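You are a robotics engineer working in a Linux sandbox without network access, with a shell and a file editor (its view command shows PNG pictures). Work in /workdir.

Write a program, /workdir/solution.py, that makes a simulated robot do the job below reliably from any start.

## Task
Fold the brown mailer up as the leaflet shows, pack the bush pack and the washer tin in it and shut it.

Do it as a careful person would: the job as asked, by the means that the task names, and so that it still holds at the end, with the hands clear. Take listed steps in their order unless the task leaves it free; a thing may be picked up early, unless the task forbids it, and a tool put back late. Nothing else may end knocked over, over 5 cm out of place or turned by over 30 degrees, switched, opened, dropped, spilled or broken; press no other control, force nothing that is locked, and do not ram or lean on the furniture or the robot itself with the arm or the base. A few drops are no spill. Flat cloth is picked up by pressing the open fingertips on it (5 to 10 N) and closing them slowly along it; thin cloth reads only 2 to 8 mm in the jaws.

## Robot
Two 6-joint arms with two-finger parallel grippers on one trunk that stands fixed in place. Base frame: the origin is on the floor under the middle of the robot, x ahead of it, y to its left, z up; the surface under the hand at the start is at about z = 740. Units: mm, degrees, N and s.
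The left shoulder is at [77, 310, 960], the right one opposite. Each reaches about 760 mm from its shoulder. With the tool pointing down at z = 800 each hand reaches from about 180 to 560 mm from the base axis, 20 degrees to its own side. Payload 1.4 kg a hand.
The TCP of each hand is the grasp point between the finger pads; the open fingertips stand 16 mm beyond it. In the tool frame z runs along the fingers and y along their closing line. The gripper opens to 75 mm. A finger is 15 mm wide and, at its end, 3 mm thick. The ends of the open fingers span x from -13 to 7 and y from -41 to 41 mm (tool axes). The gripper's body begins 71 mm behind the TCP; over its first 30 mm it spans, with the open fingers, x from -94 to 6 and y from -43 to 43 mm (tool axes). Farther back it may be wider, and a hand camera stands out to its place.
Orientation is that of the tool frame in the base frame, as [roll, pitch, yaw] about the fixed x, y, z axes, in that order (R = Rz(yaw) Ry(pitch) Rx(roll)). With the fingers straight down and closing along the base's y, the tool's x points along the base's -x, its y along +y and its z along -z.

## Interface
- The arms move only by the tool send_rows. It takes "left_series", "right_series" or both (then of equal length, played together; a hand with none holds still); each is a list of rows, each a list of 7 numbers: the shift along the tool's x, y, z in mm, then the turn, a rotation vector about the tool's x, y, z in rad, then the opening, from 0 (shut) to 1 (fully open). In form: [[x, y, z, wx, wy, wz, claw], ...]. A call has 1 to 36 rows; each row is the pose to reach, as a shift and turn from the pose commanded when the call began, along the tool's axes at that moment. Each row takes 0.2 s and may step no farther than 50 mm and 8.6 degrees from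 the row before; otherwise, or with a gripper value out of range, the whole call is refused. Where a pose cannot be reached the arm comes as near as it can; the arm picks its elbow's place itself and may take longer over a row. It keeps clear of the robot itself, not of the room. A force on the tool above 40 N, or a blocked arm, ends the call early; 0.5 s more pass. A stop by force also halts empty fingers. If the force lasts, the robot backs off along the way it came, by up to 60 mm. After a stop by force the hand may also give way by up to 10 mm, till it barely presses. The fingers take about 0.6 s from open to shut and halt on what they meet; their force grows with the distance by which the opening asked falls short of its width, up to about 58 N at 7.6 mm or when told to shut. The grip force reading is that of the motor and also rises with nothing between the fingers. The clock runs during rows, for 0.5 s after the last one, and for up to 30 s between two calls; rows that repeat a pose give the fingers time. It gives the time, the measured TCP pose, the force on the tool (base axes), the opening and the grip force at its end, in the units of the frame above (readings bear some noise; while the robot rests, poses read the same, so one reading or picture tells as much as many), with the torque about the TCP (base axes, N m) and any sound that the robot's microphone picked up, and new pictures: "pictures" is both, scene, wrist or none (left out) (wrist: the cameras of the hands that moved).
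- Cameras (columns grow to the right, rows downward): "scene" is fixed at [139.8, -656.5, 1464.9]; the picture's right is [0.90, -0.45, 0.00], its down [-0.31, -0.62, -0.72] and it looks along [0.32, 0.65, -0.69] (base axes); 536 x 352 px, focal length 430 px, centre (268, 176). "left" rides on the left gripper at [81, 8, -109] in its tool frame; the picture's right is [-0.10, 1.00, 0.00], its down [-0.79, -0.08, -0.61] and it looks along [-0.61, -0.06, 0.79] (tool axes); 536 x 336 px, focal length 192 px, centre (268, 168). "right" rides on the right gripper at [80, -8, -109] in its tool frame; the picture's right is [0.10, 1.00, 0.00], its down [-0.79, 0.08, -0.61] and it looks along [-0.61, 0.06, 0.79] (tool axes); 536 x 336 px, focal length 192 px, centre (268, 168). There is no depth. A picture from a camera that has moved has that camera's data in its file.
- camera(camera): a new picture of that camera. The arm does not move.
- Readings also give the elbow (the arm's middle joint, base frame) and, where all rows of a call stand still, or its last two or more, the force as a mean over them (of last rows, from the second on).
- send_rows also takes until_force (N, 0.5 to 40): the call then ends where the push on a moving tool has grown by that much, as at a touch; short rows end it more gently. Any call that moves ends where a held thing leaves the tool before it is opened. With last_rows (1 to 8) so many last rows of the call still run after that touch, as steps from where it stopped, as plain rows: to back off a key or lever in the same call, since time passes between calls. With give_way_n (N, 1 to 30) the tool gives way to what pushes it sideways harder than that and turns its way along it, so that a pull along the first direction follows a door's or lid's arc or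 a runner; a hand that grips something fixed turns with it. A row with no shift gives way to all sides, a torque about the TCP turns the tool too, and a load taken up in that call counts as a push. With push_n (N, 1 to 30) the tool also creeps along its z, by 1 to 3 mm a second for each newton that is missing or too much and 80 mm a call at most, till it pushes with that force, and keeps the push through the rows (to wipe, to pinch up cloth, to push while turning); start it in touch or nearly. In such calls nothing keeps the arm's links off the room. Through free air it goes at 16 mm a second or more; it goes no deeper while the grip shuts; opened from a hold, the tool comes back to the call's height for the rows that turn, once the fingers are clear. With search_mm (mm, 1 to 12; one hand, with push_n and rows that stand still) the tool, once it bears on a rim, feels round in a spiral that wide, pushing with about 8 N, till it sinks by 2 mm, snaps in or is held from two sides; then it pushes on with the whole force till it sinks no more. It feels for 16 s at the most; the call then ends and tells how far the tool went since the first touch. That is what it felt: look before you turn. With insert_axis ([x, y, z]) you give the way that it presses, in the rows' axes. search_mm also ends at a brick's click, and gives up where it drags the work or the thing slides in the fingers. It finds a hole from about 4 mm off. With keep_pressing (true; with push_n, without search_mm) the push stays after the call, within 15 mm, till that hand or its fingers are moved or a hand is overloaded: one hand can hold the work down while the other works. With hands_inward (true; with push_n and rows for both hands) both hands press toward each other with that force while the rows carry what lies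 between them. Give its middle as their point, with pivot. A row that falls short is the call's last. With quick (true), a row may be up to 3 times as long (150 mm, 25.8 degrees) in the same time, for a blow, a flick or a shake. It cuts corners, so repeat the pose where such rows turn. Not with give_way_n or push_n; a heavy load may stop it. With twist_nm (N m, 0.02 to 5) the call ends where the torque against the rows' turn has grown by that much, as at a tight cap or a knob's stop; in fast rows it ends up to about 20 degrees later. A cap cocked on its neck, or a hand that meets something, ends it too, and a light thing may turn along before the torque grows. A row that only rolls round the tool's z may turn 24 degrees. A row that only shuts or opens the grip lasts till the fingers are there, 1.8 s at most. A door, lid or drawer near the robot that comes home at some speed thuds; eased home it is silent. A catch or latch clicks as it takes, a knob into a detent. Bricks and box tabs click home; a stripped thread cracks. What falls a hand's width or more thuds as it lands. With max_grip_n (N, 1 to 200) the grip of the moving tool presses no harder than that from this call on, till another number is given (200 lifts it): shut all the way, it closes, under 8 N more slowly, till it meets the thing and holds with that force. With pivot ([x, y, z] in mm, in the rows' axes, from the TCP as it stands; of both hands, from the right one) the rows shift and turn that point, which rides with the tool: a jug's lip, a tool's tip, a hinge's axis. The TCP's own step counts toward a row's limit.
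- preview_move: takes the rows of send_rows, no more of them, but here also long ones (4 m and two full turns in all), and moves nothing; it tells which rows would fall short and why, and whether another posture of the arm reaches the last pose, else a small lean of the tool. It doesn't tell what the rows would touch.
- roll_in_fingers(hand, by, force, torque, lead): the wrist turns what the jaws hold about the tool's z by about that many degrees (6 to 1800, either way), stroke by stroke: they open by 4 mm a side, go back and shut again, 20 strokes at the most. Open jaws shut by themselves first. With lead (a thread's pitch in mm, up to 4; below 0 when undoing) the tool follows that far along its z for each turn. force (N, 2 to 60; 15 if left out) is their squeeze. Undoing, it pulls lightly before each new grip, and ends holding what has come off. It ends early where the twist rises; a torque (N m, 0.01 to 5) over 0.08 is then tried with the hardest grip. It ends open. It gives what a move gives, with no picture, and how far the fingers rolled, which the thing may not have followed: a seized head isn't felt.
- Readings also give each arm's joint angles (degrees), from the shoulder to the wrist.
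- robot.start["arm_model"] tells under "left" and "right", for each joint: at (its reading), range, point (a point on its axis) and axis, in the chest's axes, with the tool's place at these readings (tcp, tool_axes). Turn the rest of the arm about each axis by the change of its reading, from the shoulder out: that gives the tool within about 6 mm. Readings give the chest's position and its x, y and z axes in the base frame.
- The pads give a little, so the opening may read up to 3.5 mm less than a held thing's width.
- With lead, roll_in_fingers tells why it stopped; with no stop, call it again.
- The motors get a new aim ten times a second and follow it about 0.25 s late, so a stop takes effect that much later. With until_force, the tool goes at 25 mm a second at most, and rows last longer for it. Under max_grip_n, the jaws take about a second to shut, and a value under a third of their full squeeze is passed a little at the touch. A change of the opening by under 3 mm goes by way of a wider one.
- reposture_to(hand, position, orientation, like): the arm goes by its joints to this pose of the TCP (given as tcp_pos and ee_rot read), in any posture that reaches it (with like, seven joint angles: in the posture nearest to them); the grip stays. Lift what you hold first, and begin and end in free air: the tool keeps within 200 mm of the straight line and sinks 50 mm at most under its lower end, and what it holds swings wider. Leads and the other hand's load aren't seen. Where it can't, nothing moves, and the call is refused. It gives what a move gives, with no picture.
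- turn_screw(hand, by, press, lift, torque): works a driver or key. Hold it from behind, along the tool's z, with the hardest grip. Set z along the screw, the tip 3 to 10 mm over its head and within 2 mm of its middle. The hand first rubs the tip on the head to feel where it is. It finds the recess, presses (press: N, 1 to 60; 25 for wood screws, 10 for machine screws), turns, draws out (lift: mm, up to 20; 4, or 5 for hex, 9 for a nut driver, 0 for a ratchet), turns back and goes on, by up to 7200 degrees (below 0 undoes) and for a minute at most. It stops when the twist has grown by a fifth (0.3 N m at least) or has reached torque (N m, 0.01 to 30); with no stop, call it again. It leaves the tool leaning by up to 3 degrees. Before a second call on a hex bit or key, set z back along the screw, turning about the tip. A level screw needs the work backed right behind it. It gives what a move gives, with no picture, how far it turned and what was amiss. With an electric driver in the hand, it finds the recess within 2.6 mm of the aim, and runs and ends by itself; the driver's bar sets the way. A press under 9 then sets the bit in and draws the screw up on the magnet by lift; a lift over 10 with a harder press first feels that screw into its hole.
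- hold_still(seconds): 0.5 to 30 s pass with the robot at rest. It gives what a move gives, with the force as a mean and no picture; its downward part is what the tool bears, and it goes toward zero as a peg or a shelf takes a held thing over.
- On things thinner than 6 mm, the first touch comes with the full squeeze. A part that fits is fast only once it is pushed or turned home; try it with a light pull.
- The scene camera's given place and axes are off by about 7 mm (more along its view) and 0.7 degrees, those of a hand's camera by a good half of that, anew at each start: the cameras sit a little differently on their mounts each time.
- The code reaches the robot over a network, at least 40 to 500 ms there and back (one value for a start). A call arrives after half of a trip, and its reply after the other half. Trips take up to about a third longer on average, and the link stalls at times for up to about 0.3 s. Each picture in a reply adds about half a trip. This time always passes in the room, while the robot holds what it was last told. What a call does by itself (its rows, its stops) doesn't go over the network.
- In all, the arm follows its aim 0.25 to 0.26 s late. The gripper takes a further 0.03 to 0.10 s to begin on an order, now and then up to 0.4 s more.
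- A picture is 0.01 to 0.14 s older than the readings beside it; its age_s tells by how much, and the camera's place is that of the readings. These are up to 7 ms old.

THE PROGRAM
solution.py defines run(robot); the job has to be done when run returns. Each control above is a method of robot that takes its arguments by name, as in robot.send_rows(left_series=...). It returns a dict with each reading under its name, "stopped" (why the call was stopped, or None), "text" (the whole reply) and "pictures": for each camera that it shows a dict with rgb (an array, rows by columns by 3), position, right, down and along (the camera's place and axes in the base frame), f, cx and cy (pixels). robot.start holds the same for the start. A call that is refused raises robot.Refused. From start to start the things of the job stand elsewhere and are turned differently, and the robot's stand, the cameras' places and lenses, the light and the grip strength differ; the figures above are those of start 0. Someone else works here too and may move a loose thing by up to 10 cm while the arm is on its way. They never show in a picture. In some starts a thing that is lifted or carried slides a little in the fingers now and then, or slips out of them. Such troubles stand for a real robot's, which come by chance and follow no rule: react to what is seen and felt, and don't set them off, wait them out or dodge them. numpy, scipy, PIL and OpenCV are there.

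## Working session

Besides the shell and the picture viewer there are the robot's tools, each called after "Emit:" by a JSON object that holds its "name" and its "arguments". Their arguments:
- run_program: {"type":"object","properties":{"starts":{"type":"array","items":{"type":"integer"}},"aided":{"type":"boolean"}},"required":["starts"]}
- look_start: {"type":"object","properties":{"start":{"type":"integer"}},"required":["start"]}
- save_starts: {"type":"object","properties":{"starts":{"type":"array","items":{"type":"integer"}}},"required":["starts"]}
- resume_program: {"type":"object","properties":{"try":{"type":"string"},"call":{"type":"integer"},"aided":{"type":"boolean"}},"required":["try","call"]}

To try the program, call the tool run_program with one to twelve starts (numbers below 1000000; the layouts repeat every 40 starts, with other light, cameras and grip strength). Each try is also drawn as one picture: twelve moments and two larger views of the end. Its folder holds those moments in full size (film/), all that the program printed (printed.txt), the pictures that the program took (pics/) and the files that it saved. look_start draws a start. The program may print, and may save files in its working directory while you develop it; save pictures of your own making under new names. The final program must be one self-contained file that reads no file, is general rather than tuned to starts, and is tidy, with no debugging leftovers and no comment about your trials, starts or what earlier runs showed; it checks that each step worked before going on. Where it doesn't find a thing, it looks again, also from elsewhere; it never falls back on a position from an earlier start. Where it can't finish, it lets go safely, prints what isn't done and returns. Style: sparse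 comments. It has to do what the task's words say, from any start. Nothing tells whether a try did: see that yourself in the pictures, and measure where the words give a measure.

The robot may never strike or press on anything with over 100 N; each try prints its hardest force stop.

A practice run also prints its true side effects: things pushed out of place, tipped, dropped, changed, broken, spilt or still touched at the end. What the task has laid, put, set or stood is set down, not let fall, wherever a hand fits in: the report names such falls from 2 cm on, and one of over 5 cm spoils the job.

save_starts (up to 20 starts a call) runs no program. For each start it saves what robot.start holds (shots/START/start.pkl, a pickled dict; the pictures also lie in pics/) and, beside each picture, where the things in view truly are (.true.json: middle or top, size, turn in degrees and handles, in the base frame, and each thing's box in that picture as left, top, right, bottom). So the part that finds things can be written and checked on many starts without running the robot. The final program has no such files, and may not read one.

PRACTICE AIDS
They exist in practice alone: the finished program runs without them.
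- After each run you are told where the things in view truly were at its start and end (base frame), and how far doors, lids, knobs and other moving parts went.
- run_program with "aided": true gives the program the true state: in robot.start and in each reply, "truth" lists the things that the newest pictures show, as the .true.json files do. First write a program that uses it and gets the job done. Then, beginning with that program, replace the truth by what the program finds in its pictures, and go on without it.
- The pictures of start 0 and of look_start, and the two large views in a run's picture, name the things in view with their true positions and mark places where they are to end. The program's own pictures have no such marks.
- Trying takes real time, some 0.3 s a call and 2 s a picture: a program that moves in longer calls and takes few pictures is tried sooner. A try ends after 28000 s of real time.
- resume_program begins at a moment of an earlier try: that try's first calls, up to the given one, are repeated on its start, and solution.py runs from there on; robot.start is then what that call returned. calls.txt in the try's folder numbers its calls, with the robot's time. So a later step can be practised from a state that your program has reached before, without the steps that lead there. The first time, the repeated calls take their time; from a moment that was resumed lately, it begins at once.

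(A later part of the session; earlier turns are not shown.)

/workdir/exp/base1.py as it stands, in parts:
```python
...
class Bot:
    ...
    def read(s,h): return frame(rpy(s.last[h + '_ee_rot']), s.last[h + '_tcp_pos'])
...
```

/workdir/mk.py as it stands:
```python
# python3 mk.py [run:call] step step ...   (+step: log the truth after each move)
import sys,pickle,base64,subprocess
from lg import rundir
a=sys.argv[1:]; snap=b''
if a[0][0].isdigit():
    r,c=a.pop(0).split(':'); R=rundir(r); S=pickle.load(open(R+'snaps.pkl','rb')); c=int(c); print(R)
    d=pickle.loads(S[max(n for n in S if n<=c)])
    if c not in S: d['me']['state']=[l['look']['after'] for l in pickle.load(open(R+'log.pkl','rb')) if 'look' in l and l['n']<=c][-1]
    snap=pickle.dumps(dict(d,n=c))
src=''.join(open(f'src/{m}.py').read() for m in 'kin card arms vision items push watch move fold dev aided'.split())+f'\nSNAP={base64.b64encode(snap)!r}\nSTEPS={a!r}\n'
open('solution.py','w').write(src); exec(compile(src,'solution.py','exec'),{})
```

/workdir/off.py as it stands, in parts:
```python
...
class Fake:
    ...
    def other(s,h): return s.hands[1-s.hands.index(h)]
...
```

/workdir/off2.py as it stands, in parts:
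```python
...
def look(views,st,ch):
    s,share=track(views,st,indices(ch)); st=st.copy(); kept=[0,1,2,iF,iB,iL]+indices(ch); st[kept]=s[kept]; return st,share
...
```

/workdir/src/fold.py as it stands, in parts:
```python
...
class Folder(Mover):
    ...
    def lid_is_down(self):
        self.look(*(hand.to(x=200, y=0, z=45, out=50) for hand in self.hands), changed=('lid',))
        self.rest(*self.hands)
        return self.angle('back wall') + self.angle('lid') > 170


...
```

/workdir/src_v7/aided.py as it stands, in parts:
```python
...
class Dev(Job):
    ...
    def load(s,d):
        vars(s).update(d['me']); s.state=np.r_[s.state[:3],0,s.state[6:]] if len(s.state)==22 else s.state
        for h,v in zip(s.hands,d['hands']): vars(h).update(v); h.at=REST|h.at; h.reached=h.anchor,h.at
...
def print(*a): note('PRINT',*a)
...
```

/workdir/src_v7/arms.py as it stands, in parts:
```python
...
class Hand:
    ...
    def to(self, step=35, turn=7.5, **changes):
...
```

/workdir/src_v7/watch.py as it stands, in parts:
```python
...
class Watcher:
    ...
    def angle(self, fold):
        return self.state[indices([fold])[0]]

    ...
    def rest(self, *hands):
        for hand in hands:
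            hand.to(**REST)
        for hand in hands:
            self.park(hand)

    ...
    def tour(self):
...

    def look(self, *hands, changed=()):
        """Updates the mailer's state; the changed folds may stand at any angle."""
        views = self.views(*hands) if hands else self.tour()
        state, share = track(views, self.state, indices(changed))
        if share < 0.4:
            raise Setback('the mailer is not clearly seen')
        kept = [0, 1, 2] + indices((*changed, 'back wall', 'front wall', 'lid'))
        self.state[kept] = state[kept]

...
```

View /workdir/v/a.png

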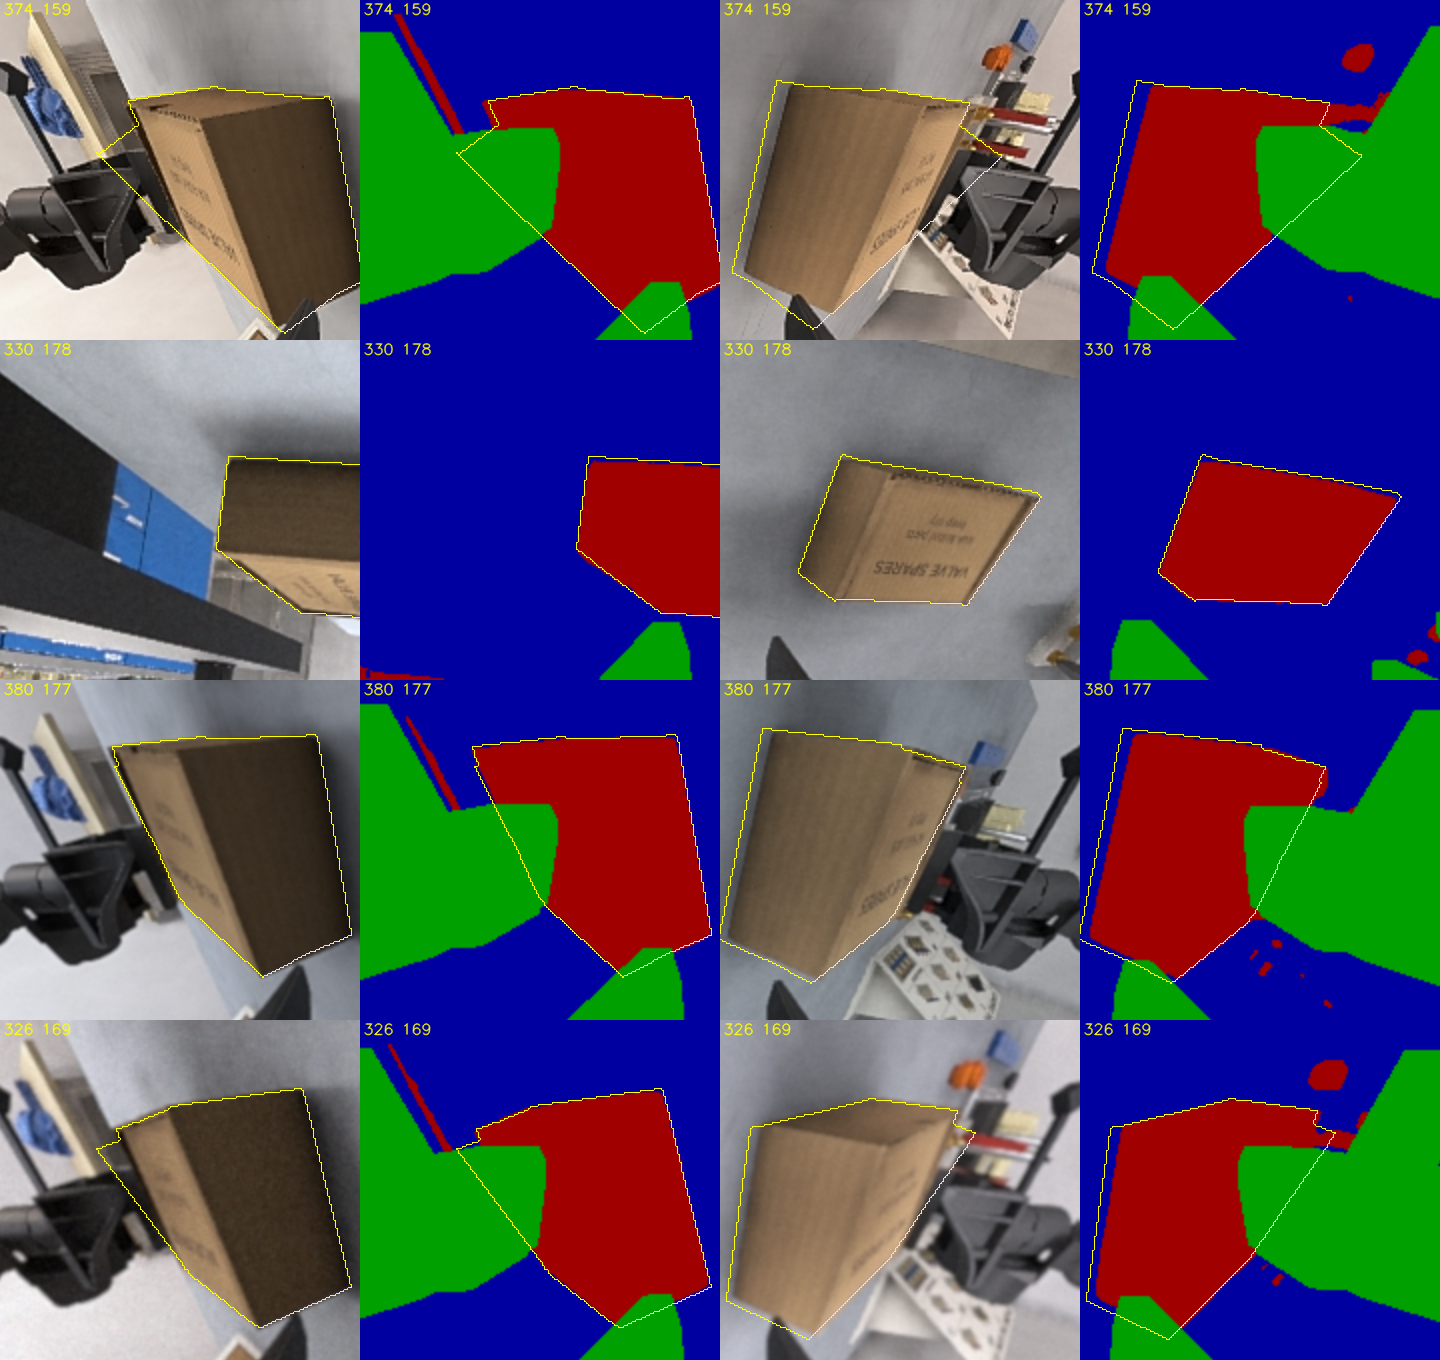

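```bash
cd /workdir && cat ed.py final.py && python3 - <<'E'
def sub(f,a,b):
    p=f'src/{f}.py'; s=open(p).read(); assert s.count(a)==1,(a,s.count(a)); open(p,'w').write(s.replace(a,b))
sub('watch','''    def look(self, *hands, changed=()):
        """Updates the mailer's state; the changed folds may stand at any angle."""
        views = self.views(*hands) if hands else self.tour()
''','''    def look(self, *hands, changed=()):
        self.update(self.views(*hands) if hands else self.tour(), changed)

    def update(self, views, changed):
        """Fits the mailer's state anew; the changed folds may stand at any angle."""
''')
sub('fold','''        self.look(*(hand.to(x=200, y=0, z=45, out=50) for hand in self.hands), changed=('lid',))
        self.rest(*self.hands)
''','''        """The hands look along the lid in turn, as each would hide its edge from the other."""
        views = []
        for hand in self.hands:
            views += self.views(hand.to(x=200, y=0, z=45, out=50))
            self.rest(hand)
        self.update(views, ['lid'])
''')
E
tail -12 runs/078_start276/out.txt; tail -3 runs/078_start276/calls.txt; python3 -c "
import pickle; print(sorted(pickle.load(open('runs/078_start276/snaps.pkl','rb')))[-6:])"; cat src/move.py
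```

```text
import re
def put(f,code):
    """replace (or append) methods/functions by name"""
    s=open(f).read()
    ind=re.match(r'\n*( *)',code).group(1)
    for m in re.finditer(rf'^{ind}def (\w+)\(.*?(?=^{ind}def |\Z)',code,re.S|re.M):
        new=m.group(0).rstrip()+'\n'
        o=re.search(rf'^{ind}def {m.group(1)}\([^\n]*\n(?:(?:{ind} +[^\n]*)?\n)*',s,re.M)
        if o: s=s[:o.start()]+new+s[o.start()+len(o.group(0).rstrip())+1:]
        else: s=s.rstrip()+'\n\n'+('' if ind else '\n')+new
    open(f,'w').write(s)
def sub(f,*a):
    s=open(f).read()
    for x,y in zip(a[::2],a[1::2]):
        assert x in s,x
        s=s.replace(x,y)
    open(f,'w').write(s)
def drop(f,*names):
    s=open(f).read()
    for n in names: s=re.sub(rf'^( *)def {n}\([^\n]*\n(?:(?:\1 +[^\n]*)?\n)*','',s,flags=re.M)
    open(f,'w').write(s.rstrip()+'\n')
src=''.join(open(f'src/{m}.py').read() for m in 'kin card arms vision items push watch move fold main'.split())
open('solution.py','w').write(src); exec(compile(src,'solution.py','exec'),{})
-- press the lid home
615 look 0.74 (352.4 -2.0 -0.0 y-94.4 t0)  | err [-5,-1,0] B=76 Lid=85 Tk=84
622 look 0.94  | err [354,-2,-94] Tk=84
  623 (352.4 -2.0 -0.0 y-94.3 t0)  | r e[9,-7,6] F[0,-1,36] op0
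630 look 0.77 (352.6 -1.8 -0.0 y-94.4 t0)  | err [5,-1,0] B=76 Lid=83 Tk=84
637 look 0.94 (352.7 -1.9 -0.0 y-94.4 t0)  | err [1,1,0] Tk=84
  638 (352.7 -1.8 0.0 y-94.5 t0)  | r e[9,-7,6] F[1,-1,37] op0
645 look 0.71 (352.8 -1.5 -0.0 y-94.5 t0)  | err [5,-1,0] B=76 Tk=84
652 look 0.94 (352.9 -1.5 0.0 y-94.5 t0)  | err [2,1,0] Tk=84
  653 (352.8 -1.5 -0.0 y-94.5 t0)  | r e[9,-7,6] F[1,-1,37] op0
660 look 0.74 (353.0 -1.4 -0.0 y-94.5 t0)  | err [5,-1,0] B=77 Lid=85 Tk=84
FAILED Unfinished('could not press the lid home')
661 1253.0 s send_rows
662 1253.9 s reposture_to
663 1254.7 s reposture_to
[560, 574, 575, 578, 588, 611]


TRUNK_X = 150
TRUNK_EDGE = block([TRUNK_X], range(-430, 431, 20), (845, 870, 893))
BODY_SOLIDS = gripper_solids(OPEN)[2:] + [CAMERA_SOLID]
STOW_LEAN, PUSH_MARGIN = 27, 8


def room(T, points):
    """How far the gripper's body stays from the points."""
    return min(np.linalg.norm(beyond(apply(inv(T), points), s.min(0), s.max(0)), axis=1).min() for s in BODY_SOLIDS)


def least_margin(hand, tools):
    return min(joints_for(hand.name, T)[1] for T in tools)


class Mover(Watcher):
    """Brings the blank and the items where the folding needs them."""

    def __init__(self, robot):
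        super().__init__(robot)
        self.holder, self.loads, self.cargo = None, {}, vec()
        self.bench, self.slack, self.snags = HOME, 0, []

    def choose_bench(self, behind, x):
        """Where the mailer is to lie for steps that need so much room behind its middle."""
        self.bench = upright(min(max(x, self.table.near + 56), self.table.far - behind), 0)
        self.slack = np.clip(13 + self.table.far - behind - x, 13, 20)

    def achieve(self, what, done, step, tries=3):
        setbacks = 0
        for attempt in range(tries + 1):
            try:
                if done():
                    return
                if attempt < tries:
                    step(attempt)
            except Setback as why:
                print(f'While trying to {what}: {why}')
                self.withdraw()
                setbacks += 1
                if setbacks > 5:
                    break
        raise Unfinished(f'could not {what}')

    def withdraw(self):
        """Puts back what a hand carries, lets go and takes both hands away."""
        for hand in self.hands:
            hand.rows, (hand.anchor, hand.at) = [], hand.reached
        for hand in sorted(self.hands, key=lambda hand: hand is self.holder):
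            if hand in self.loads and self.arms.opening(hand) > 40:
                with suppress(Setback):
                    self.put_down(hand.to(z=100).to(x=hand.at['x'] + 60), self.loads[hand])
            self.loads.pop(hand, None)
            if hand.at != REST:
                with suppress(Setback):
                    hand.at = hand.at | dict(zip('xyz', self.arms.tip(hand)), press=0, fx=0, fy=0)
                    hand.to(gap=min(OPEN, self.arms.opening(hand) + 12)).dwell(2).back_off(45)
                    hand.to(z=hand.at['z'] + 50)
                    self.play(max_grip_n=200)
                with suppress(Setback):
                    if max(apart(hand.anchor, self.pose)) < 30:
                        hand.to(**REST)
                    self.play()
                with suppress(Setback):
                    self.park(hand)

    def approach(self, hand, **place):
        """Goes to a place by the mailer; the first hand to come makes sure that it is still there."""
        hand.anchor, other = self.pose, self.arms.other(hand)
        hand.to(**dict(REST, out=0) | place)
        if other.at == REST:
            self.holder = hand
            self.look(hand, other)
            if max(apart(hand.anchor, self.pose)) > 20:
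                raise Setback('the mailer has moved')
            hand.anchor = self.pose

    def hold(self, hand, **place):
        self.approach(hand, z=110, **place)
        self.bear_down(hand, 22)

    def release(self, hand):
        hand.to(press=0, fx=0, fy=0).to(z=hand.at['z'] + 10).to(x=hand.at['x'] + 60, z=110)
        self.rest(hand)

    def locate(self, name, *hands):
        place = find_item(self.views(*hands), name, self.places[name])
        self.places[name] = place
        return place

    def search(self, name):
        if self.places[name] is None and self.locate(name, *self.hands) is None:
            self.places[name] = find_item(self.tour(), name)
        if self.places[name] is None:
            raise Setback(f'the {name} is not in sight')

    def grasp(self, hand, name):
        """The best anchor and leans for taking the item; a pack taken askew lines up as the jaws shut."""
        self.search(name)
        (x, y, turn), card = self.places[name], rim_of(self.state)[::4]

        def merit(way):
            turn, skew, front, out = way
            anchor = upright(x, y, turn + skew)
            T = anchor @ inv(hand.anchor) @ hand.tool(dict(REST, x=0, y=0, z=7, out=out, front=front))
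            leeway = min(self.leeway(hand, frame(p=Z * z) @ T, card) for z in (0, 90))
            astray = np.linalg.norm(self.table.bare - apply(T, CAMERA_SOLID).mean(0)[:2], axis=1).min()
            return (30 * leeway - abs(front - STOW_LEAN) - 3 * abs(out) - skew ** 2 / 12 - astray / 3
                    - abs(wrap(turn + skew + 90)) / 4)

        turns, skews = ((turn - 90, turn + 90), range(-24, 25, 12)) if name == 'bush pack' else (range(-180, 1, 15), [0])
        turn, skew, front, out = max(product(turns, skews, (STOW_LEAN, 12, -5, 42, 55), range(-14, 15, 7)), key=merit)
        return upright(x, y, turn + skew), dict(front=front, out=out)

    def take(self, hand, name):
        for _ in range(4):
            hand.anchor, leans = self.grasp(hand, name)
            self.arms.jump(hand, x=0, y=0, z=110, **leans)
            for z in (90, 45):
                before, place = self.places[name], self.locate(name, hand.to(z=z))
                if place is None:
                    raise Setback(f'the {name} is not where it was')
                moved = upright(*place) @ inv(upright(*before))
                if max(apart(hand.anchor, moved @ hand.anchor)) > 18:
                    hand.to(z=110)
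                    self.play()
                    break
                hand.anchor = moved @ hand.anchor
            else:
                hand.to().to(step=12, z=6.5 + 0.35 * abs(leans['out']))
                self.play()
                hand.to(z=hand.at['z'] - max(0, self.arms.tip(hand)[2] - hand.at['z'] - 2)).to(gap=0).dwell(4)
                self.play(max_grip_n=30)
                self.places[name] = None
                if 44 < self.arms.opening(hand) < 56:
                    self.loads[hand] = hand.anchor
                    return hand
                break
        raise Setback(f'the {name} is not in the jaws')

    def put_down(self, hand, anchor):
        hand.carry(anchor).to(x=0, y=0).to(step=8, z=7)
        self.play(carrying=True)
        hand.to(gap=68).dwell(2).to(z=100)
        self.play(max_grip_n=200)
        del self.loads[hand]

    def set_aside(self, hand, name, spot):
        self.put_down(hand.to(z=38), upright(*spot))
        self.locate(name, hand)
        self.park(hand)

    def spot(self, hand, taken):
        spots = self.table.bare[KDTree(taken).query(self.table.bare)[0] > 62]
        return spots[np.linalg.norm(spots - (502, -290 * hand.s), axis=1).argmin()]

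    def clear(self, swept):
        """Takes the items out of the area that the given points cover."""
        area = KDTree(swept)
        for name, hand in zip(ITEMS, (self.right, self.left)):
            self.achieve(f'move the {name} out of the way',
                         lambda: self.places[name] is not None and area.query(self.places[name][:2])[0] > 48,
                         lambda _: self.set_aside(self.take(hand, name), name, self.spot(hand, swept)), 5)

    def slide(self, hand):
        if least_margin(hand, [T for T, _ in hand.rows]) < PUSH_MARGIN:
            raise Setback('the arm would be too near its limits for a steady push')
        self.play(push_n=3, insert_axis=(-hand.sent[2, :3]).tolist())

    def push_blank(self, goal_x):
        """Slides a fingertip along the table against the blank's edge; a place where it snags isn't used again."""
        items = [complex(*place[:2]) for place in self.places.values() if place is not None]
        point, path = plan_push(self.state, goal_x, self.table, items, self.snags)
        path = np.c_[path, np.full(len(path), TABLE)]
        ways, card = vec(*map(unit, np.gradient(path, axis=0))), rim_of(self.state)[::4]
        path = apply(inv(HOME), path)

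        def stroke(hand, out, front, spin):
            z = abs(attitude(out, front, spin)[2, :2]) @ (8, 3) + 2
            return [dict(REST, x=x * hand.s, y=y, z=z, out=out, front=front, spin=spin, gap=0) for x, y, _ in path]

        def merit(manner):
            hand, waypoints = manner[0], stroke(*manner)
            tools, orders = list(map(hand.tool, waypoints)), list(map(hand.order, waypoints))
            leeway = min(self.leeway(hand, T, card) for T in (frame(p=60 * Z) @ tools[0], *tools[::4], tools[-1]))
            spare = least_margin(hand, (*orders, frame(p=20 * ways[-1]) @ orders[-1])) - PUSH_MARGIN
            digging = max(0.12, (ways @ tools[0][:3, 2]).max())
            return 2 * min(leeway, 4) + 2 * min(spare, 3) - 10 * digging - np.hypot(*manner[1:3]) / 30

        hand, *manner = max(product(self.hands, (-15, 0, 15), (-10, 5, 20, 35), (0, 50, 100)), key=merit)
        first, *others = stroke(hand, *manner)
        before = self.pose
        self.arms.jump(hand, **dict(first, z=75))
        self.look(hand.to(z=55), self.arms.other(hand))
        if max(apart(before, self.pose)) < 15:
            self.snags.append(point)
            hand.to(z=first['z'] + 10).to(**first)
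            self.play()
            x, y, _ = path[0] + 18 * unit(path[1] - path[0])
            hand.dwell(4).to(step=1.5, x=x * hand.s, y=y)
            for p in others:
                hand.to(step=9, **p)
            self.slide(hand)
            x, y, _ = 2 * path[-1] * (hand.s, 1, 1) - self.arms.tip(hand)
            self.slide(hand.to(step=6, x=x, y=y))
            self.snags.pop()
            hand.to(step=12, **dict(others[-1], z=first['z'] + 10))
        self.park(hand.to(step=8, z=20).to(z=80))

    def push_back_wall(self, hand):
        """One finger keeps the base down while the other pushes at the foot of the wall."""
        self.approach(hand, x=120, y=10, z=90, out=20, front=18, spin=90, gap=18, off=9)
        hand.to(x=0, z=40).to(z=16).to(z=8)
        self.play()
        hand.dwell(4).to(step=5, y=30 + arc(14, self.angle('back wall'))[0])
        self.slide(hand.carry(upright(self.bench[0, 3], self.state[1]), 9))
        self.rest(hand.to(step=8, y=15, z=20).to(z=40).to(x=120, y=-10, z=90))

    def lay_out(self, shift):
        """Brings the blank in front of the robot, clear of the leaflet."""
        middle = apply(self.bench, MIDDLE)
        poses = [frame(p=k * (middle - apply(self.pose, MIDDLE))) @ self.pose for k in np.linspace(0, 1, 20)]
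        poses += [about(middle, Z, deg) @ self.bench for deg in sweep(wrap(self.state[2] + 90), 0, 6)] + [HOME]
        elbow_room = [disc(r) + HOME[:2, 3] + (-10, y) for r in (0, 40, 80) for y in (-220, 220)]
        self.clear(np.vstack([footprint(pose) for pose in poses] + elbow_room))

        def push(_):
            if self.angle('back wall') > 30 and self.bench[0, 3] - self.state[0] > 12:
                return self.push_back_wall(self.right)
            self.push_blank(self.bench[0, 3])

        self.achieve('bring the blank in front of the robot', lambda: self.lies_in_place(shift), push, 20)

    def leeway(self, hand, T, card):
        """The least room that a tool frame leaves at the joints' limits and to what stands around."""
        x, y, z = apply(T, np.vstack(BODY_SOLIDS)).T
        rooms = np.r_[x[z < 930] - TRUNK_X - 15, (self.table.far + (z - TABLE) / 2 - x)[abs(y) < 270],
                      self.table.left + (z - TABLE) - y, z - TABLE - 8, room(T, card) - 10]
        return min(joints_for(hand.name, T)[1], rooms.min() / 4, 6)

    def bear_down(self, hand, press):
        hand.to(z=12).to(step=5, z=THICK).to(press=9).dwell(1)
        self.play()
        hand.to(z=self.arms.tip(hand)[2], press=press)
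        self.play()

    def lies_in_place(self, shift):
        self.inspect()
        return np.less(apart(self.pose, self.bench), (shift, shift / 3)).all()
```

```bash
cd /workdir && python3 - <<'E'
import pickle,numpy as np
d=pickle.loads(pickle.load(open('runs/078_start276/snaps.pkl','rb'))[611])
for h,v in zip(d['hands'],pickle.load(open('/tmp/cal_082_start380.pkl','rb'))):
    for k in('trim','mount','table_tint'): h[k]=v[k]
d['me']['state'][:3]=347,2,-92; print(d['me']['state'].round())
pickle.dump({547:pickle.dumps(d)},open('runs/082_start380/snaps.pkl','wb'))
E
python3 mk.py 82s380:547 'park(L)' 'park(R)' 'inspect()' 'lid_is_down() and note("down",j.state[4:8])' 'square_box()' 'inspect("back wall")' 'lid_is_down() and note("down",j.state[4:8])'
```

```text
[347.   2. -92.   0.  90.  83.  88.  84.  90.  90.  90.  80. 100.  95.
  90.  90.  90.  80. 100.  95.]
runs/082_start380/
```

Emit:
{"name": "resume_program", "arguments": {"try": "082_start380", "call": 547, "aided": true}}

```text
start 380: the program ran to its end; ended at 1192 s after 46 calls; force stops 0; side effects: none; picture: runs/084_start380/film.png
truly, at the start (base frame, mm): brown mailer middle [369.0, -107.0, 741.0], turned -51.0 degrees; bush pack middle [466.0, 240.0, 750.0], turned -92.0 degrees; brown mailer inside top [372.0, -104.0, 743.0], turned -51.0 degrees; washer tin middle [345.0, -332.0, 749.0], turned 38.0 degrees; brown mailer right front ear middle [370.0, -245.0, 741.0], turned to -0.0 degrees (shut 90.0, open 0.0); brown mailer left back ear middle [367.0, 31.0, 741.0], turned to 0.0 degrees (shut 90.0, open 0.0); brown mailer left wall top middle [270.0, 16.0, 741.0], turned to 0.0 degrees (shut 90.0, open 0.0); brown mailer right outer wall middle [444.0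, -201.0, 741.0], turned to -0.0 degrees (shut 90.0, open 0.0); brown mailer left inner wall middle [248.0, 43.0, 741.0], turned to 0.0 degrees (shut 90.0, open 0.0); brown mailer left outer wall middle [293.0, -12.0, 741.0], turned to -0.0 degrees (shut 90.0, open 0.0); brown mailer front wall middle [301.0, -161.0, 741.0], turned to 0.0 degrees (shut 90.0, open 0.0); brown mailer right wall top middle [467.0, -229.0, 741.0], turned to 0.0 degrees (shut 90.0, open 0.0); brown mailer left lid wing middle [439.0, 79.0, 741.0], turned to 0.0 degrees (shut 90.0, open 0.0); brown mailer right inner wall middle [489.0, -257.0, 741.0], turned to 0.0 degrees (shut 90.0, open 0.0); brown mailer right back ear middle [503.0, -138.0, 741.0], turned to 0.0 degrees (shut 90.0, open 0.0); brown mailer back wall middle [436.0, -53.0, 741.0], turned to -0.0 degrees (shut 90.0, open 0.0)
truly, at the end (base frame, mm): sealing sleeve middle [323.0, 360.0, 749.0], turned -90.0 degrees; test nipple middle [392.0, 380.0, 766.0], turned -90.0 degrees; blanking slide middle [391.0, 465.0, 799.0], turned -90.0 degrees; test nipple middle [440.0, 380.0, 766.0], turned -90.0 degrees; sealing sleeve middle [319.0, 420.0, 749.0], turned -90.0 degrees; blanking slide middle [439.0, 465.0, 799.0], turned -90.0 degrees; nipple holder middle [440.0, 380.0, 750.0], turned -90.0 degrees; test nipple middle [488.0, 380.0, 766.0], turned -90.0 degrees; brown mailer left wall top middle [347.0, 88.0, 807.0], turned to 79.9 degrees (shut 90.0, open 0.0); brown mailer right wall top middle [347.0, -83.0, 807.0], turned to 79.8 degrees (shut 90.0, open 0.0); sealing sleeve middle [323.0, 480.0, 749.0], turned -90.0 degrees; blanking slide middle [487.0, 465.0, 799.0], turned -90.0 degrees; slide holder middle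 [440.0, 465.0, 755.0], turned -90.0 degrees; brown mailer left outer wall middle [347.0, 91.0, 774.0], turned to 89.7 degrees (shut 90.0, open 0.0); brown mailer right outer wall middle [347.0, -86.0, 774.0], turned to 89.7 degrees (shut 90.0, open 0.0); brown mailer left inner wall middle [347.0, 84.0, 776.0], turned to 99.4 degrees (shut 90.0, open 0.0)
truly, parts that move: brown mailer right front ear turns from 90 (shut) to 0 (open) degrees: -0 at the start, -0 to -0 on the way, -0 at the end; brown mailer left back ear turns from 90 (shut) to 0 (open) degrees: 0 at the start, 0 to 0 on the way, 0 at the end; brown mailer left wall top turns from 90 (shut) to 0 (open) degrees: 0 at the start, 0 to 79.9 on the way, 79.9 at the end; brown mailer right outer wall turns from 90 (shut) to 0 (open) degrees: -0 at the start, -0 to 89.7 on the way, 89.7 at the end; brown mailer left inner wall turns from 90 (shut) to 0 (open) degrees: 0 at the start, 0 to 99.4 on the way, 99.4 at the end; brown mailer left outer wall turns from 90 (shut) to 0 (open) degrees: -0 at the start, -0 to 89.7 on the way, 89.7 at the end; brown mailer front wall turns from 90 (shut) to 0 (open) degrees: 0 at the start, 0 to 89.2 on the way, 89.2 at the end; brown mailer right wall top turns from 90 (shut) to 0 (open) degrees: 0 at the start, 0 to 79.8 on the way, 79.8 at the end
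```

```bash
cd /workdir && cat runs/084*/out.txt; python3 mk.py 78s276:611 'lid_is_down() or note("not down",j.state[4:8])' 'lid_is_down() or note("not down",j.state[4:8])'
```

```text
== park(L) @ 547 t 1114
== park(R) @ 549 t 1117
== inspect() @ 551 t 1120
554 look 0.90 F90 B83 Lid89 Tk89 rfe90 rbe90 rO90 rT80 rI100 rW94 lfe90 lbe90 lO90 lT80 lI99 lW94 | err [355,1,-92] B=91 Lid=85 Tk=84
== lid_is_down() and note("down",j.state[4:8]) @ 555 t 1124
down [89.4 86.6 90.1 83.9]
== square_box() @ 566 t 1138
570 look 0.93 B91 Lid91 | err [353,-1,-92] Tk=84
== inspect("back wall") @ 578 t 1173
581 look 0.93  | err [354,1,-90] Tk=84
== lid_is_down() and note("down",j.state[4:8]) @ 582 t 1177
down [89.4 86.7 89.9 83.9]
== end @ 593 t 1192
runs/078_start276/
```

Emit:
{"name": "resume_program", "arguments": {"try": "078_start276", "call": 611, "aided": true}}

```text
start 276: the program ran to its end; ended at 1164 s after 22 calls; force stops 0; side effects: bush pack was let fall 2 cm into its place; picture: runs/085_start276/film.png
truly, at the start (base frame, mm): brown mailer middle [358.0, -69.0, 741.0], turned -33.0 degrees; bush pack middle [425.0, 271.0, 750.0], turned -76.0 degrees; brown mailer inside top [360.0, -66.0, 743.0], turned -33.0 degrees; washer tin middle [309.0, -300.0, 749.0], turned 120.0 degrees; brown mailer left back ear middle [313.0, 61.0, 741.0], turned to 0.0 degrees (shut 90.0, open 0.0); brown mailer left wall top middle [226.0, 16.0, 741.0], turned to -0.0 degrees (shut 90.0, open 0.0); brown mailer left outer wall middle [256.0, -4.0, 741.0], turned to -0.0 degrees (shut 90.0, open 0.0); brown mailer left inner wall middle [196.0, 35.0, 741.0], turned to 0.0 degrees (shut 90.0, open 0.0); brown mailer left lid wing middle [366.0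, 130.0, 741.0], turned to 0.0 degrees (shut 90.0, open 0.0); brown mailer left front ear middle [221.0, -82.0, 741.0], turned to -0.0 degrees (shut 90.0, open 0.0); brown mailer back wall middle [405.0, 4.0, 741.0], turned to -0.0 degrees (shut 90.0, open 0.0); brown mailer lid middle [451.0, 75.0, 741.0], turned to -0.0 degrees (shut 90.0, open 0.0); brown mailer front wall middle [311.0, -142.0, 741.0], turned to 0.0 degrees (shut 90.0, open 0.0); brown mailer right front ear middle [403.0, -200.0, 741.0], turned to -0.0 degrees (shut 90.0, open 0.0); brown mailer tuck flap middle [495.0, 143.0, 741.0], turned to -0.0 degrees (shut 90.0, open 0.0); brown mailer right outer wall middle [460.0, -135.0, 741.0], turned to -0.0 degrees (shut 90.0, open 0.0)
truly, at the end (base frame, mm): brown mailer middle [352.0, -2.0, 741.0], turned -94.0 degrees; sealing sleeve middle [323.0, 410.0, 749.0], turned -90.0 degrees; test nipple middle [392.0, 430.0, 766.0], turned -90.0 degrees; test nipple middle [440.0, 430.0, 766.0], turned -90.0 degrees; brown mailer right wall top middle [346.0, -87.0, 807.0], turned to 80.4 degrees (shut 90.0, open 0.0); sealing sleeve middle [319.0, 470.0, 749.0], turned -90.0 degrees; nipple holder middle [440.0, 430.0, 750.0], turned -90.0 degrees; blanking slide middle [391.0, 515.0, 799.0], turned -90.0 degrees; brown mailer left wall top middle [359.0, 83.0, 807.0], turned to 83.2 degrees (shut 90.0, open 0.0); test nipple middle [488.0, 430.0, 766.0], turned -90.0 degrees; blanking slide middle [439.0, 515.0, 799.0], turned -90.0 degrees; brown mailer right lid wing middle [353.0, -78.0, 790.0], turned to 93.9 degrees (shut 90.0, open 0.0); brown mailer right outer wall middle [346.0, -90.0, 774.0], turned to 89.6 degrees (shut 90.0, open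 0.0); brown mailer left outer wall middle [359.0, 86.0, 774.0], turned to 89.6 degrees (shut 90.0, open 0.0); brown mailer right inner wall middle [346.0, -83.0, 776.0], turned to 98.9 degrees (shut 90.0, open 0.0); brown mailer left lid wing middle [365.0, 73.0, 790.0], turned to 94.2 degrees (shut 90.0, open 0.0)
truly, parts that move: brown mailer left back ear turns from 90 (shut) to 0 (open) degrees: 0 at the start, -39.6 to 156.6 on the way, 89.9 at the end; brown mailer left wall top turns from 90 (shut) to 0 (open) degrees: -0 at the start, -0.6 to 98.8 on the way, 83.2 at the end; brown mailer left outer wall turns from 90 (shut) to 0 (open) degrees: -0 at the start, -0.3 to 90.4 on the way, 89.6 at the end; brown mailer left inner wall turns from 90 (shut) to 0 (open) degrees: 0 at the start, 0 to 120.9 on the way, 96.1 at the end; brown mailer left lid wing turns from 90 (shut) to 0 (open) degrees: 0 at the start, 0 to 158.8 on the way, 94.2 at the end; brown mailer left front ear turns from 90 (shut) to 0 (open) degrees: -0 at the start, -27.8 to 162 on the way, 89.5 at the end; brown mailer back wall turns from 90 (shut) to 0 (open) degrees: -0 at the start, -0 to 151 on the way, 82.6 at the end; brown mailer lid turns from 90 (shut) to 0 (open) degrees: -0 at the start, -6.3 to 89.3 on the way, 88.9 at the end
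```

```bash
cd /workdir && cat runs/085*/out.txt
```

```text
== lid_is_down() or note("not down",j.state[4:8]) @ 611 t 1137
not down [88.6 76.4 86.5 83.9]
== lid_is_down() or note("not down",j.state[4:8]) @ 622 t 1151
not down [88.7 75.1 89.4 83.9]
== end @ 633 t 1164
```

```bash
cd /workdir && python3 final.py && python3 - <<'E'
import ast,re,collections
s=open('solution.py').read(); t=ast.parse(s)
words=collections.Counter(re.findall(r'[A-Za-z_]\w*',s))
names=set()
for n in ast.walk(t):
    if isinstance(n,(ast.FunctionDef,ast.ClassDef)): names.add(n.name)
    if isinstance(n,ast.Name) and isinstance(n.ctx,ast.Store): names.add(n.id)
    if isinstance(n,ast.Attribute) and isinstance(n.ctx,ast.Store): names.add(n.attr)
    if isinstance(n,ast.alias): names.add(n.asname or n.name)
print('once:',[n for n in names if words[n]<2])
for f in ast.walk(t):
    if isinstance(f,ast.FunctionDef):
        used={n.id for n in ast.walk(f) if isinstance(n,ast.Name) and isinstance(n.ctx,ast.Load)}
        un=[a for a in [a.arg for a in f.args.args]+[n.id for n in ast.walk(f) if isinstance(n,ast.Name) and isinstance(n.ctx,ast.Store)] if a not in used and a not in('_','self')]
        if un: print(f.name,un)
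print(len(s.splitlines()),max(map(len,s.splitlines())))
print(re.findall(r'open\(|pickle|truth|imwrite',s))
print('\n'.join(l.strip() for l in s.splitlines() if '#' in l or '"""' in l or 'print(' in l))
E
cp solution.py solution_v8.py; cp -r src src_v8; cat src/items.py src/push.py
```

```text
once: ['run']
1597 130
[]
"""A point r along a panel raised by deg, and aside off its underside: (way out, height)."""
"""Tool frame, joint axes and joint points for the joint angles q."""
"""Joint angles for the tool frame T, with spare mm of reach left, and the least margin to a limit (degrees)."""
"""Name: (parent, hinge point, way out from the hinge, outline), all in the flat blank."""
"""The blank rocks on its back crease, so the base and the back wall have their angles to the table."""
# A hand's trim: per joint an offset, a gain and a bow; the shoulder's tilt and shift; the camera's shift and bloom.
"""A step did not come off; it may be tried again."""
"""Waypoints are written for the right hand and mirrored for the left one.
"""
"""Where the waypoint's point has got to, in the waypoint's terms."""
"""Sends the queued waypoints of both hands together."""
# A fold that gives way between the jaws reads like a lost grip.
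# The two fingers' outlines as the left camera sees them, from their inner faces.
"""Robust least squares; sigma is each value's spread about centre, and 0 holds it fixed."""
"""Points along a polyline and its direction at each."""
"""Corners of that part of a convex solid which lies before the camera."""
"""Where the image falls most steeply along each normal, and by how much."""
"""The mailer's state is x, y, turn and then the angles of its folds."""
"""A picture of a hand's camera with the readings that go with it."""
"""Points of the model's outline, each with the edge that the picture shows there."""
"""Places the camera on its gripper by the outline of the open fingers."""
"""Score, place and turn at which stamp(turn) fits the evidence best."""
"""Fits the model's outline to the views; gives its state, both hands' trims and the share that fits."""
"""Follows the mailer from its last state; gives the new one and the share of its outline that fits."""
# Name: (height, the colour that gives it away, its side and then the patches on its top as outline and colour).
"""Compares the view around a place with drawings of the item; gives the score, x, y and turn."""
def footprint(pose):
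# Where a fingertip may push the right half of the flat blank: x, y and the way in.
"""Each push's fingertip place and way, and the blank's turn and shift along it, as complex numbers."""
"""Where there is room on the table."""
slopes = slopes * (KDTree(np.vstack([footprint(pose)] + things)).query(points[..., :2])[0] > 16)
self.right = y if score > 0.012 else min(-340, np.vstack([footprint(pose)] + things)[:, 1].min())
"""Looks a few pushes ahead; gives the first one's point on the blank and its fingertip path."""
# An ear folds up if it is pushed while the blank is stuck.
# The blank may also follow the finger without turning.
"""The job cannot go on."""
"""Keeps track of the mailer and the items with the hands' cameras."""
"""Learns each arm's errors in the postures that the folding takes."""
"""Fits the mailer's state anew; the changed folds may stand at any angle."""
"""How far the gripper's body stays from the points."""
"""Brings the blank and the items where the folding needs them."""
"""Where the mailer is to lie for steps that need so much room behind its middle."""
print(f'While trying to {what}: {why}')
"""Puts back what a hand carries, lets go and takes both hands away."""
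"""Goes to a place by the mailer; the first hand to come makes sure that it is still there."""
"""The best anchor and leans for taking the item; a pack taken askew lines up as the jaws shut."""
"""Takes the items out of the area that the given points cover."""
"""Slides a fingertip along the table against the blank's edge; a place where it snags isn't used again."""
"""One finger keeps the base down while the other pushes at the foot of the wall."""
"""Brings the blank in front of the robot, clear of the leaflet."""
self.clear(np.vstack([footprint(pose) for pose in poses] + elbow_room))
"""The least room that a tool frame leaves at the joints' limits and to what stands around."""
# First and last angle, seconds there, and the hand's attitude at 0, 60, 120 and 165 degrees.
"""The handwork on the card. A crease springs back about half way, so each is bent well past square."""
"""One finger stands at (x, y) behind the hinge, the other levers the panel up by its edge."""
"""The holding hand tips the box so that a finger gets under the flat side wall."""
"""Rocking the pinch one way lifts the tabs over the floor; the other way sinks them into their slots."""
# The lower finger keeps the outer wall upright while the upper one rolls the inner wall over.
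"""Only one lean of the hand clears the lid; an item that had to be taken otherwise goes to a freer spot first."""
return self.set_aside(hand, name, self.spot(hand, footprint(self.pose)))
"""Whether about that much of the box's floor is covered."""
"""One finger curls the tuck flap in while the other brings the lid down; the other hand backs the box."""
"""The flap going in spreads the front and back walls, so a hand behind each presses them together."""
"""The hands look along the lid in turn, as each would hide its edge from the other."""
"""Repeats the step till the folds are seen within slack of their angles."""
print(f'Stopped ({why}). Not done: {", ".join(list(steps)[k:])}.')
print('The mailer is folded, packed and shut.')


def oblong(x, y0, y1):
    return vec((-x, y0), (x, y0), (x, y1), (-x, y1))


def disc(r):
    return r * vec(*[way_of(deg) for deg in range(0, 360, 15)])


# Name: (height, the colour that gives it away, its side and then the patches on its top as outline and colour).
ITEMS = {
    'washer tin': (18, vec(-1.3, 2, -0.7), [(disc(26), (25, 60, 30)), (disc(26), (60, 125, 65)), (disc(23), (205,) * 3)]),
    'bush pack': (20, vec(-1, 0, 1), [
        (oblong(37, -25, 25), (105,) * 3), (oblong(37, -25, 25), (235,) * 3), (oblong(36, 10, 24), (70, 100, 165)),
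        (oblong(31, 14, 19), (135, 160, 205)), (oblong(22, -19, -9), (160,) * 3), (oblong(28, -1, 3), (200,) * 3)]),
}


def features(light):
    light = np.where(np.isnan(light), np.nanmedian(light, (0, 1)), light)
    return cv2.GaussianBlur((light - 0.6 * light.mean(2, keepdims=True)).astype(np.float32), (0, 0), 0.8)


def match_item(view, name, near):
    """Compares the view around a place with drawings of the item; gives the score, x, y and turn."""
    height, _, patches = ITEMS[name]
    points = grid(*(c + np.arange(-80, 81, 2) for c in near), height)
    light = view.unrolled(view.light, points)
    light[view.unrolled(view.brown(), points) > 0] = np.nanpercentile(light[..., 1], 60)
    seen, ray = features(light), inv(view.eye())[:3, 3] - (*near, TABLE)

    def match(turn):
        drawing = np.full((101, 101, 3), (132, 137, 146), np.uint8)
        for k, (outline, colour) in enumerate(patches):
            corners = outline @ rot(Z, turn)[:2, :2].T
            corners = np.vstack([corners, corners + (k == 0) * height * ray[:2] / ray[2]])
            hull = cv2.convexHull((16 * corners[:, ::-1] + 800).astype(np.int32))
            cv2.fillConvexPoly(drawing, hull, colour, shift=4)
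        score = cv2.matchTemplate(seen, features(np.log(cv2.pyrDown(drawing) + 8.0)), cv2.TM_CCOEFF_NORMED)
        return score.max(), *points[25:-25, 25:-25].reshape(-1, 3)[score.argmax(), :2], turn

    if name == 'washer tin':
        return match(0)
    turn = max(map(match, range(0, 360, 15)))[3]
    return max(map(match, turn + np.arange(-7.5, 8, 1.5)))


def find_item(views, name, expected=None):
    points, matches = grid(np.arange(100, 820, 4), np.arange(-680, 680, 4), 15), [(0, 0, 0, 0)]
    for view in views:
        colour = view.unrolled(view.light, points) @ ITEMS[name][1]
        ray = inv(view.eye())[:3, 3] - points
        colour[ray[..., 2] < (ray ** 2).sum(2) / 1500] = np.nan
        if np.isnan(colour).all():
            continue
        colour = cv2.GaussianBlur(np.nan_to_num(colour - np.nanmedian(colour)), (0, 0), 3)
        peaks = (colour == ndimage.maximum_filter(colour, 15)) & (colour > 0.04)
        matches += [match_item(view, name, near[:2]) for near in points[peaks][np.argsort(-colour[peaks])[:6]]]
    scores, places = np.hsplit(vec(*matches), [1])
    if expected is not None:
        scores[np.linalg.norm((places - expected)[:, :2], axis=1) < 20] += 0.17
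    return places[scores.argmax()] if scores.max() > 0.67 else None


def footprint(pose):
    return np.vstack([apply(pose, RIM * scale) for scale in (1, 0.8)])[:, :2]


# Where a fingertip may push the right half of the flat blank: x, y and the way in.
PUSH_POINTS = ((0, -109, 90), (30, -118, 90), (60, -118, 90), (90, -117, 90), (134, -78, 180), (134, -55, 135),
               (165, -51, 90), (198, -49, 90), (224, -26, 180), (223, 0, 180), (224, 26, 180), (198, 49, 270),
               (165, 51, 270), (134, 55, 225), (134, 78, 180), (118, 147, 145), (108, 206, 251), (77, 217, 215),
               (72, 245, 180), (0, 282, 270), (34, 282, 270))
SKEWS = (-11, 0, 11)
GYRATION, RUN_UP, EAR_END, PEDESTAL_RADIUS = 133, 22, 134, 85


def blank_strokes(points, centroid):
    """Each push's fingertip place and way, and the blank's turn and shift along it, as complex numbers."""
    half = [(x + 1j * y, np.exp(1j * np.radians(deg + skew))) for x, y, deg in points for skew in SKEWS]
    point, way = np.transpose(half + [(-p.conjugate(), -w.conjugate()) for p, w in half])[..., None]
    bend = ((point - centroid).conj() * way).imag / GYRATION ** 2 + 1e-7
    pivot = centroid + 1j * way / bend
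    turn = np.exp(1j * np.sign(bend) * vec(0, 8, 15, 23, 32, 44, 58, 75, 95, 120, 150, 185, 220) / abs(point - pivot))
    return point - 6 * way, way, turn, pivot * (1 - turn)


class Table:
    """Where there is room on the table."""

    def __init__(self, views, pose, places):
        points = grid(np.arange(200, 850, 4), np.arange(-720, 480, 4))
        slopes = [np.ma.median(np.ma.masked_invalid([np.gradient(view.unrolled(view.light[..., 0], points), axis=axis)
                                                     for view in views]), 0).filled(0) for axis in (0, 1)]
        things = [disc(r) + place[:2] for place in places if place is not None for r in (0, 20, 40, 58)]
        slopes = slopes * (KDTree(np.vstack([footprint(pose)] + things)).query(points[..., :2])[0] > 16)
        rough = ndimage.uniform_filter(np.hypot(*slopes), 3) > 0.03
        patches = ndimage.label(4 * ndimage.distance_transform_edt(~rough) > 50)[0]
        self.bare = points[patches == 1 + np.bincount(patches.ravel())[1:].argmax()][:, :2]

        def stamp(turn):
            end = np.round(40 * way_of(turn)).astype(int)
            return cv2.line(np.zeros((83, 83)), 41 - end, 41 + end, 1, 2)

        def line(slope, turns):
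            return best_match(np.clip(slope, 0, 0.06), points, stamp, turns)

        xs, ys = points[..., 0], points[..., 1]
        _, x, y, turn = line(slopes[0] * (xs > 500) * (abs(ys) < 200), range(-16, 17, 2))
        self.far = x - (y + 60 * np.sign(turn)) * np.tan(np.radians(turn))
        score, x, _, _ = line(abs(slopes[0]) * (xs < self.far - 400) * (abs(ys) < 330), (-2, 0, 2))
        self.near = x if score > 0.015 else self.far - 420
        score, _, y, _ = line(abs(slopes[1]) * (ys < -320) * (xs > self.near), (88, 90, 92))
        self.right = y if score > 0.012 else min(-340, np.vstack([footprint(pose)] + things)[:, 1].min())
        self.bare = self.bare[(self.bare[:, 0] > self.near + 50) & (self.bare[:, 1] > self.right + 50)]
        self.left = np.min(ys[rough & (ys > 320) & (xs > self.near + 30) & (xs < self.far - 90)], initial=480)


def beyond(value, low, high):
    return np.maximum(0, np.maximum(low - value, value - high))


def plan_push(state, goal_x, table, items, snags):
    """Looks a few pushes ahead; gives the first one's point on the blank and its fingertip path."""
    rim = rim_of(np.r_[0, 0, 0, state[3:]]) - TABLE * Z
    plan_view = cv2.convexHull((rim[:, :2] - rim[:, 2:] * (0, 0.5)).astype(np.float32))
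    corners = cv2.approxPolyDP(plan_view, 3, True)[:, 0] @ (1, 1j)
    middle = 1j * (54.5 + rim[:, 1].mean() - RIM[:, 1].mean())
    points = [point for point in PUSH_POINTS if point not in snags and (point[1] < 53 or rim[:, 2].max() < 20)]
    tip, way, stroke_turn, stroke_shift = blank_strokes(points, middle)
    points = 2 * [point for point in points for _ in SKEWS]
    # An ear folds up if it is pushed while the blank is stuck.
    on_ear = vec(*[[x == EAR_END] for x, _, _ in points])
    tips = np.hstack([tip - RUN_UP * way, (stroke_turn * tip + stroke_shift)[:, 1:]])
    card = np.ones((400, 400), np.uint8)
    for outline in OUTLINES:
        cv2.fillPoly(card, [(outline[:, :2] / 2 + 200).astype(np.int32)], 0)
    from_card = 2 * ndimage.distance_transform_edt(card)

    def overhang(centroid, margin):
        return beyond(centroid.real, table.near + margin, 900) + beyond(centroid.imag, table.right + margin, 900)

    def intrusion(place, radius, turn, shift):
        cell = (place - shift) / turn / 2
        return beyond(from_card[tuple(np.clip([cell.imag, cell.real], -200, 199).astype(int) + 200)], radius, 900)

    def crowding(turn, shift):
        hull = turn[..., None] * corners + shift[..., None]
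        cost = beyond(hull.real, 70, table.far - 6).max(-1) + beyond(hull.imag, -900, table.left - 35).max(-1)
        cost += overhang(turn * middle + shift, 80) + 2 * intrusion(0, PEDESTAL_RADIUS + 15, turn, shift)
        return cost + sum(intrusion(item, 42, turn, shift) for item in items)

    def feasible(path):
        fine = beyond(path.real, max(238, table.near + 18), table.far - 40) == 0
        fine &= beyond(path.imag, table.right + 18, table.left - 70) == 0
        for item in items:
            fine &= abs(path - item) > 62
        return np.any([np.logical_and.accumulate(fine & (abs(path - 60 - side * 300j) < 575), -1) for side in (1, -1)], 0)

    turn, shift = np.exp([1j * np.radians(state[2])]), np.array([complex(*state[:2])])
    paths = turn * tips + shift
    spent, first, plans = np.zeros(1), None, []
    for _ in range(5):
        turn, shift = turn[:, None, None], shift[:, None, None]
        fine = feasible(turn * tips + shift)
        # The blank may also follow the finger without turning.
        unturned = turn * (tips - tip) * (tips != tips[:, :1]) + shift
        risk = 5 * overhang(turn * middle + unturned, 40) + intrusion(0, PEDESTAL_RADIUS - 15, turn, unturned)
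        risk += beyond((turn * corners).real.max(-1, keepdims=True) + unturned.real, 0, table.far + 15)
        turn, shift = turn * stroke_turn, turn * stroke_shift + shift
        cramped = np.maximum.accumulate(crowding(turn, shift) + risk, -1)
        spent = spent[:, None, None] + 5 + 2 * (cramped - cramped[..., :1]) + 1e4 * ~fine + abs(tips - tip) / 50
        spent += 4 * on_ear * cramped
        cost = spent + abs(shift + turn * middle - goal_x - abs(middle)) + 200 * abs(np.angle(turn * 1j))
        cost[..., 0] = np.inf
        order = np.argsort(cost, None)[:6000]
        cells = np.c_[shift.real.flat[order], shift.imag.flat[order], 200 * np.angle(turn.flat[order])] // 14
        keep = order[np.sort(np.unique(cells, axis=0, return_index=True)[1])[:150]]
        first = keep if first is None else first[keep // tips.size]
        turn, shift, spent = turn.flat[keep], shift.flat[keep], spent.flat[keep]
        plans.append((cost.min(), first[0]))
    cost, (stroke, end) = min(plans)[0], divmod(min(plans)[1], tips.shape[1])
    if cost > 1e4:
        raise Setback('no edge of the blank is within reach')
    return points[stroke], np.c_[paths[stroke].real, paths[stroke].imag][:end + 1]
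```

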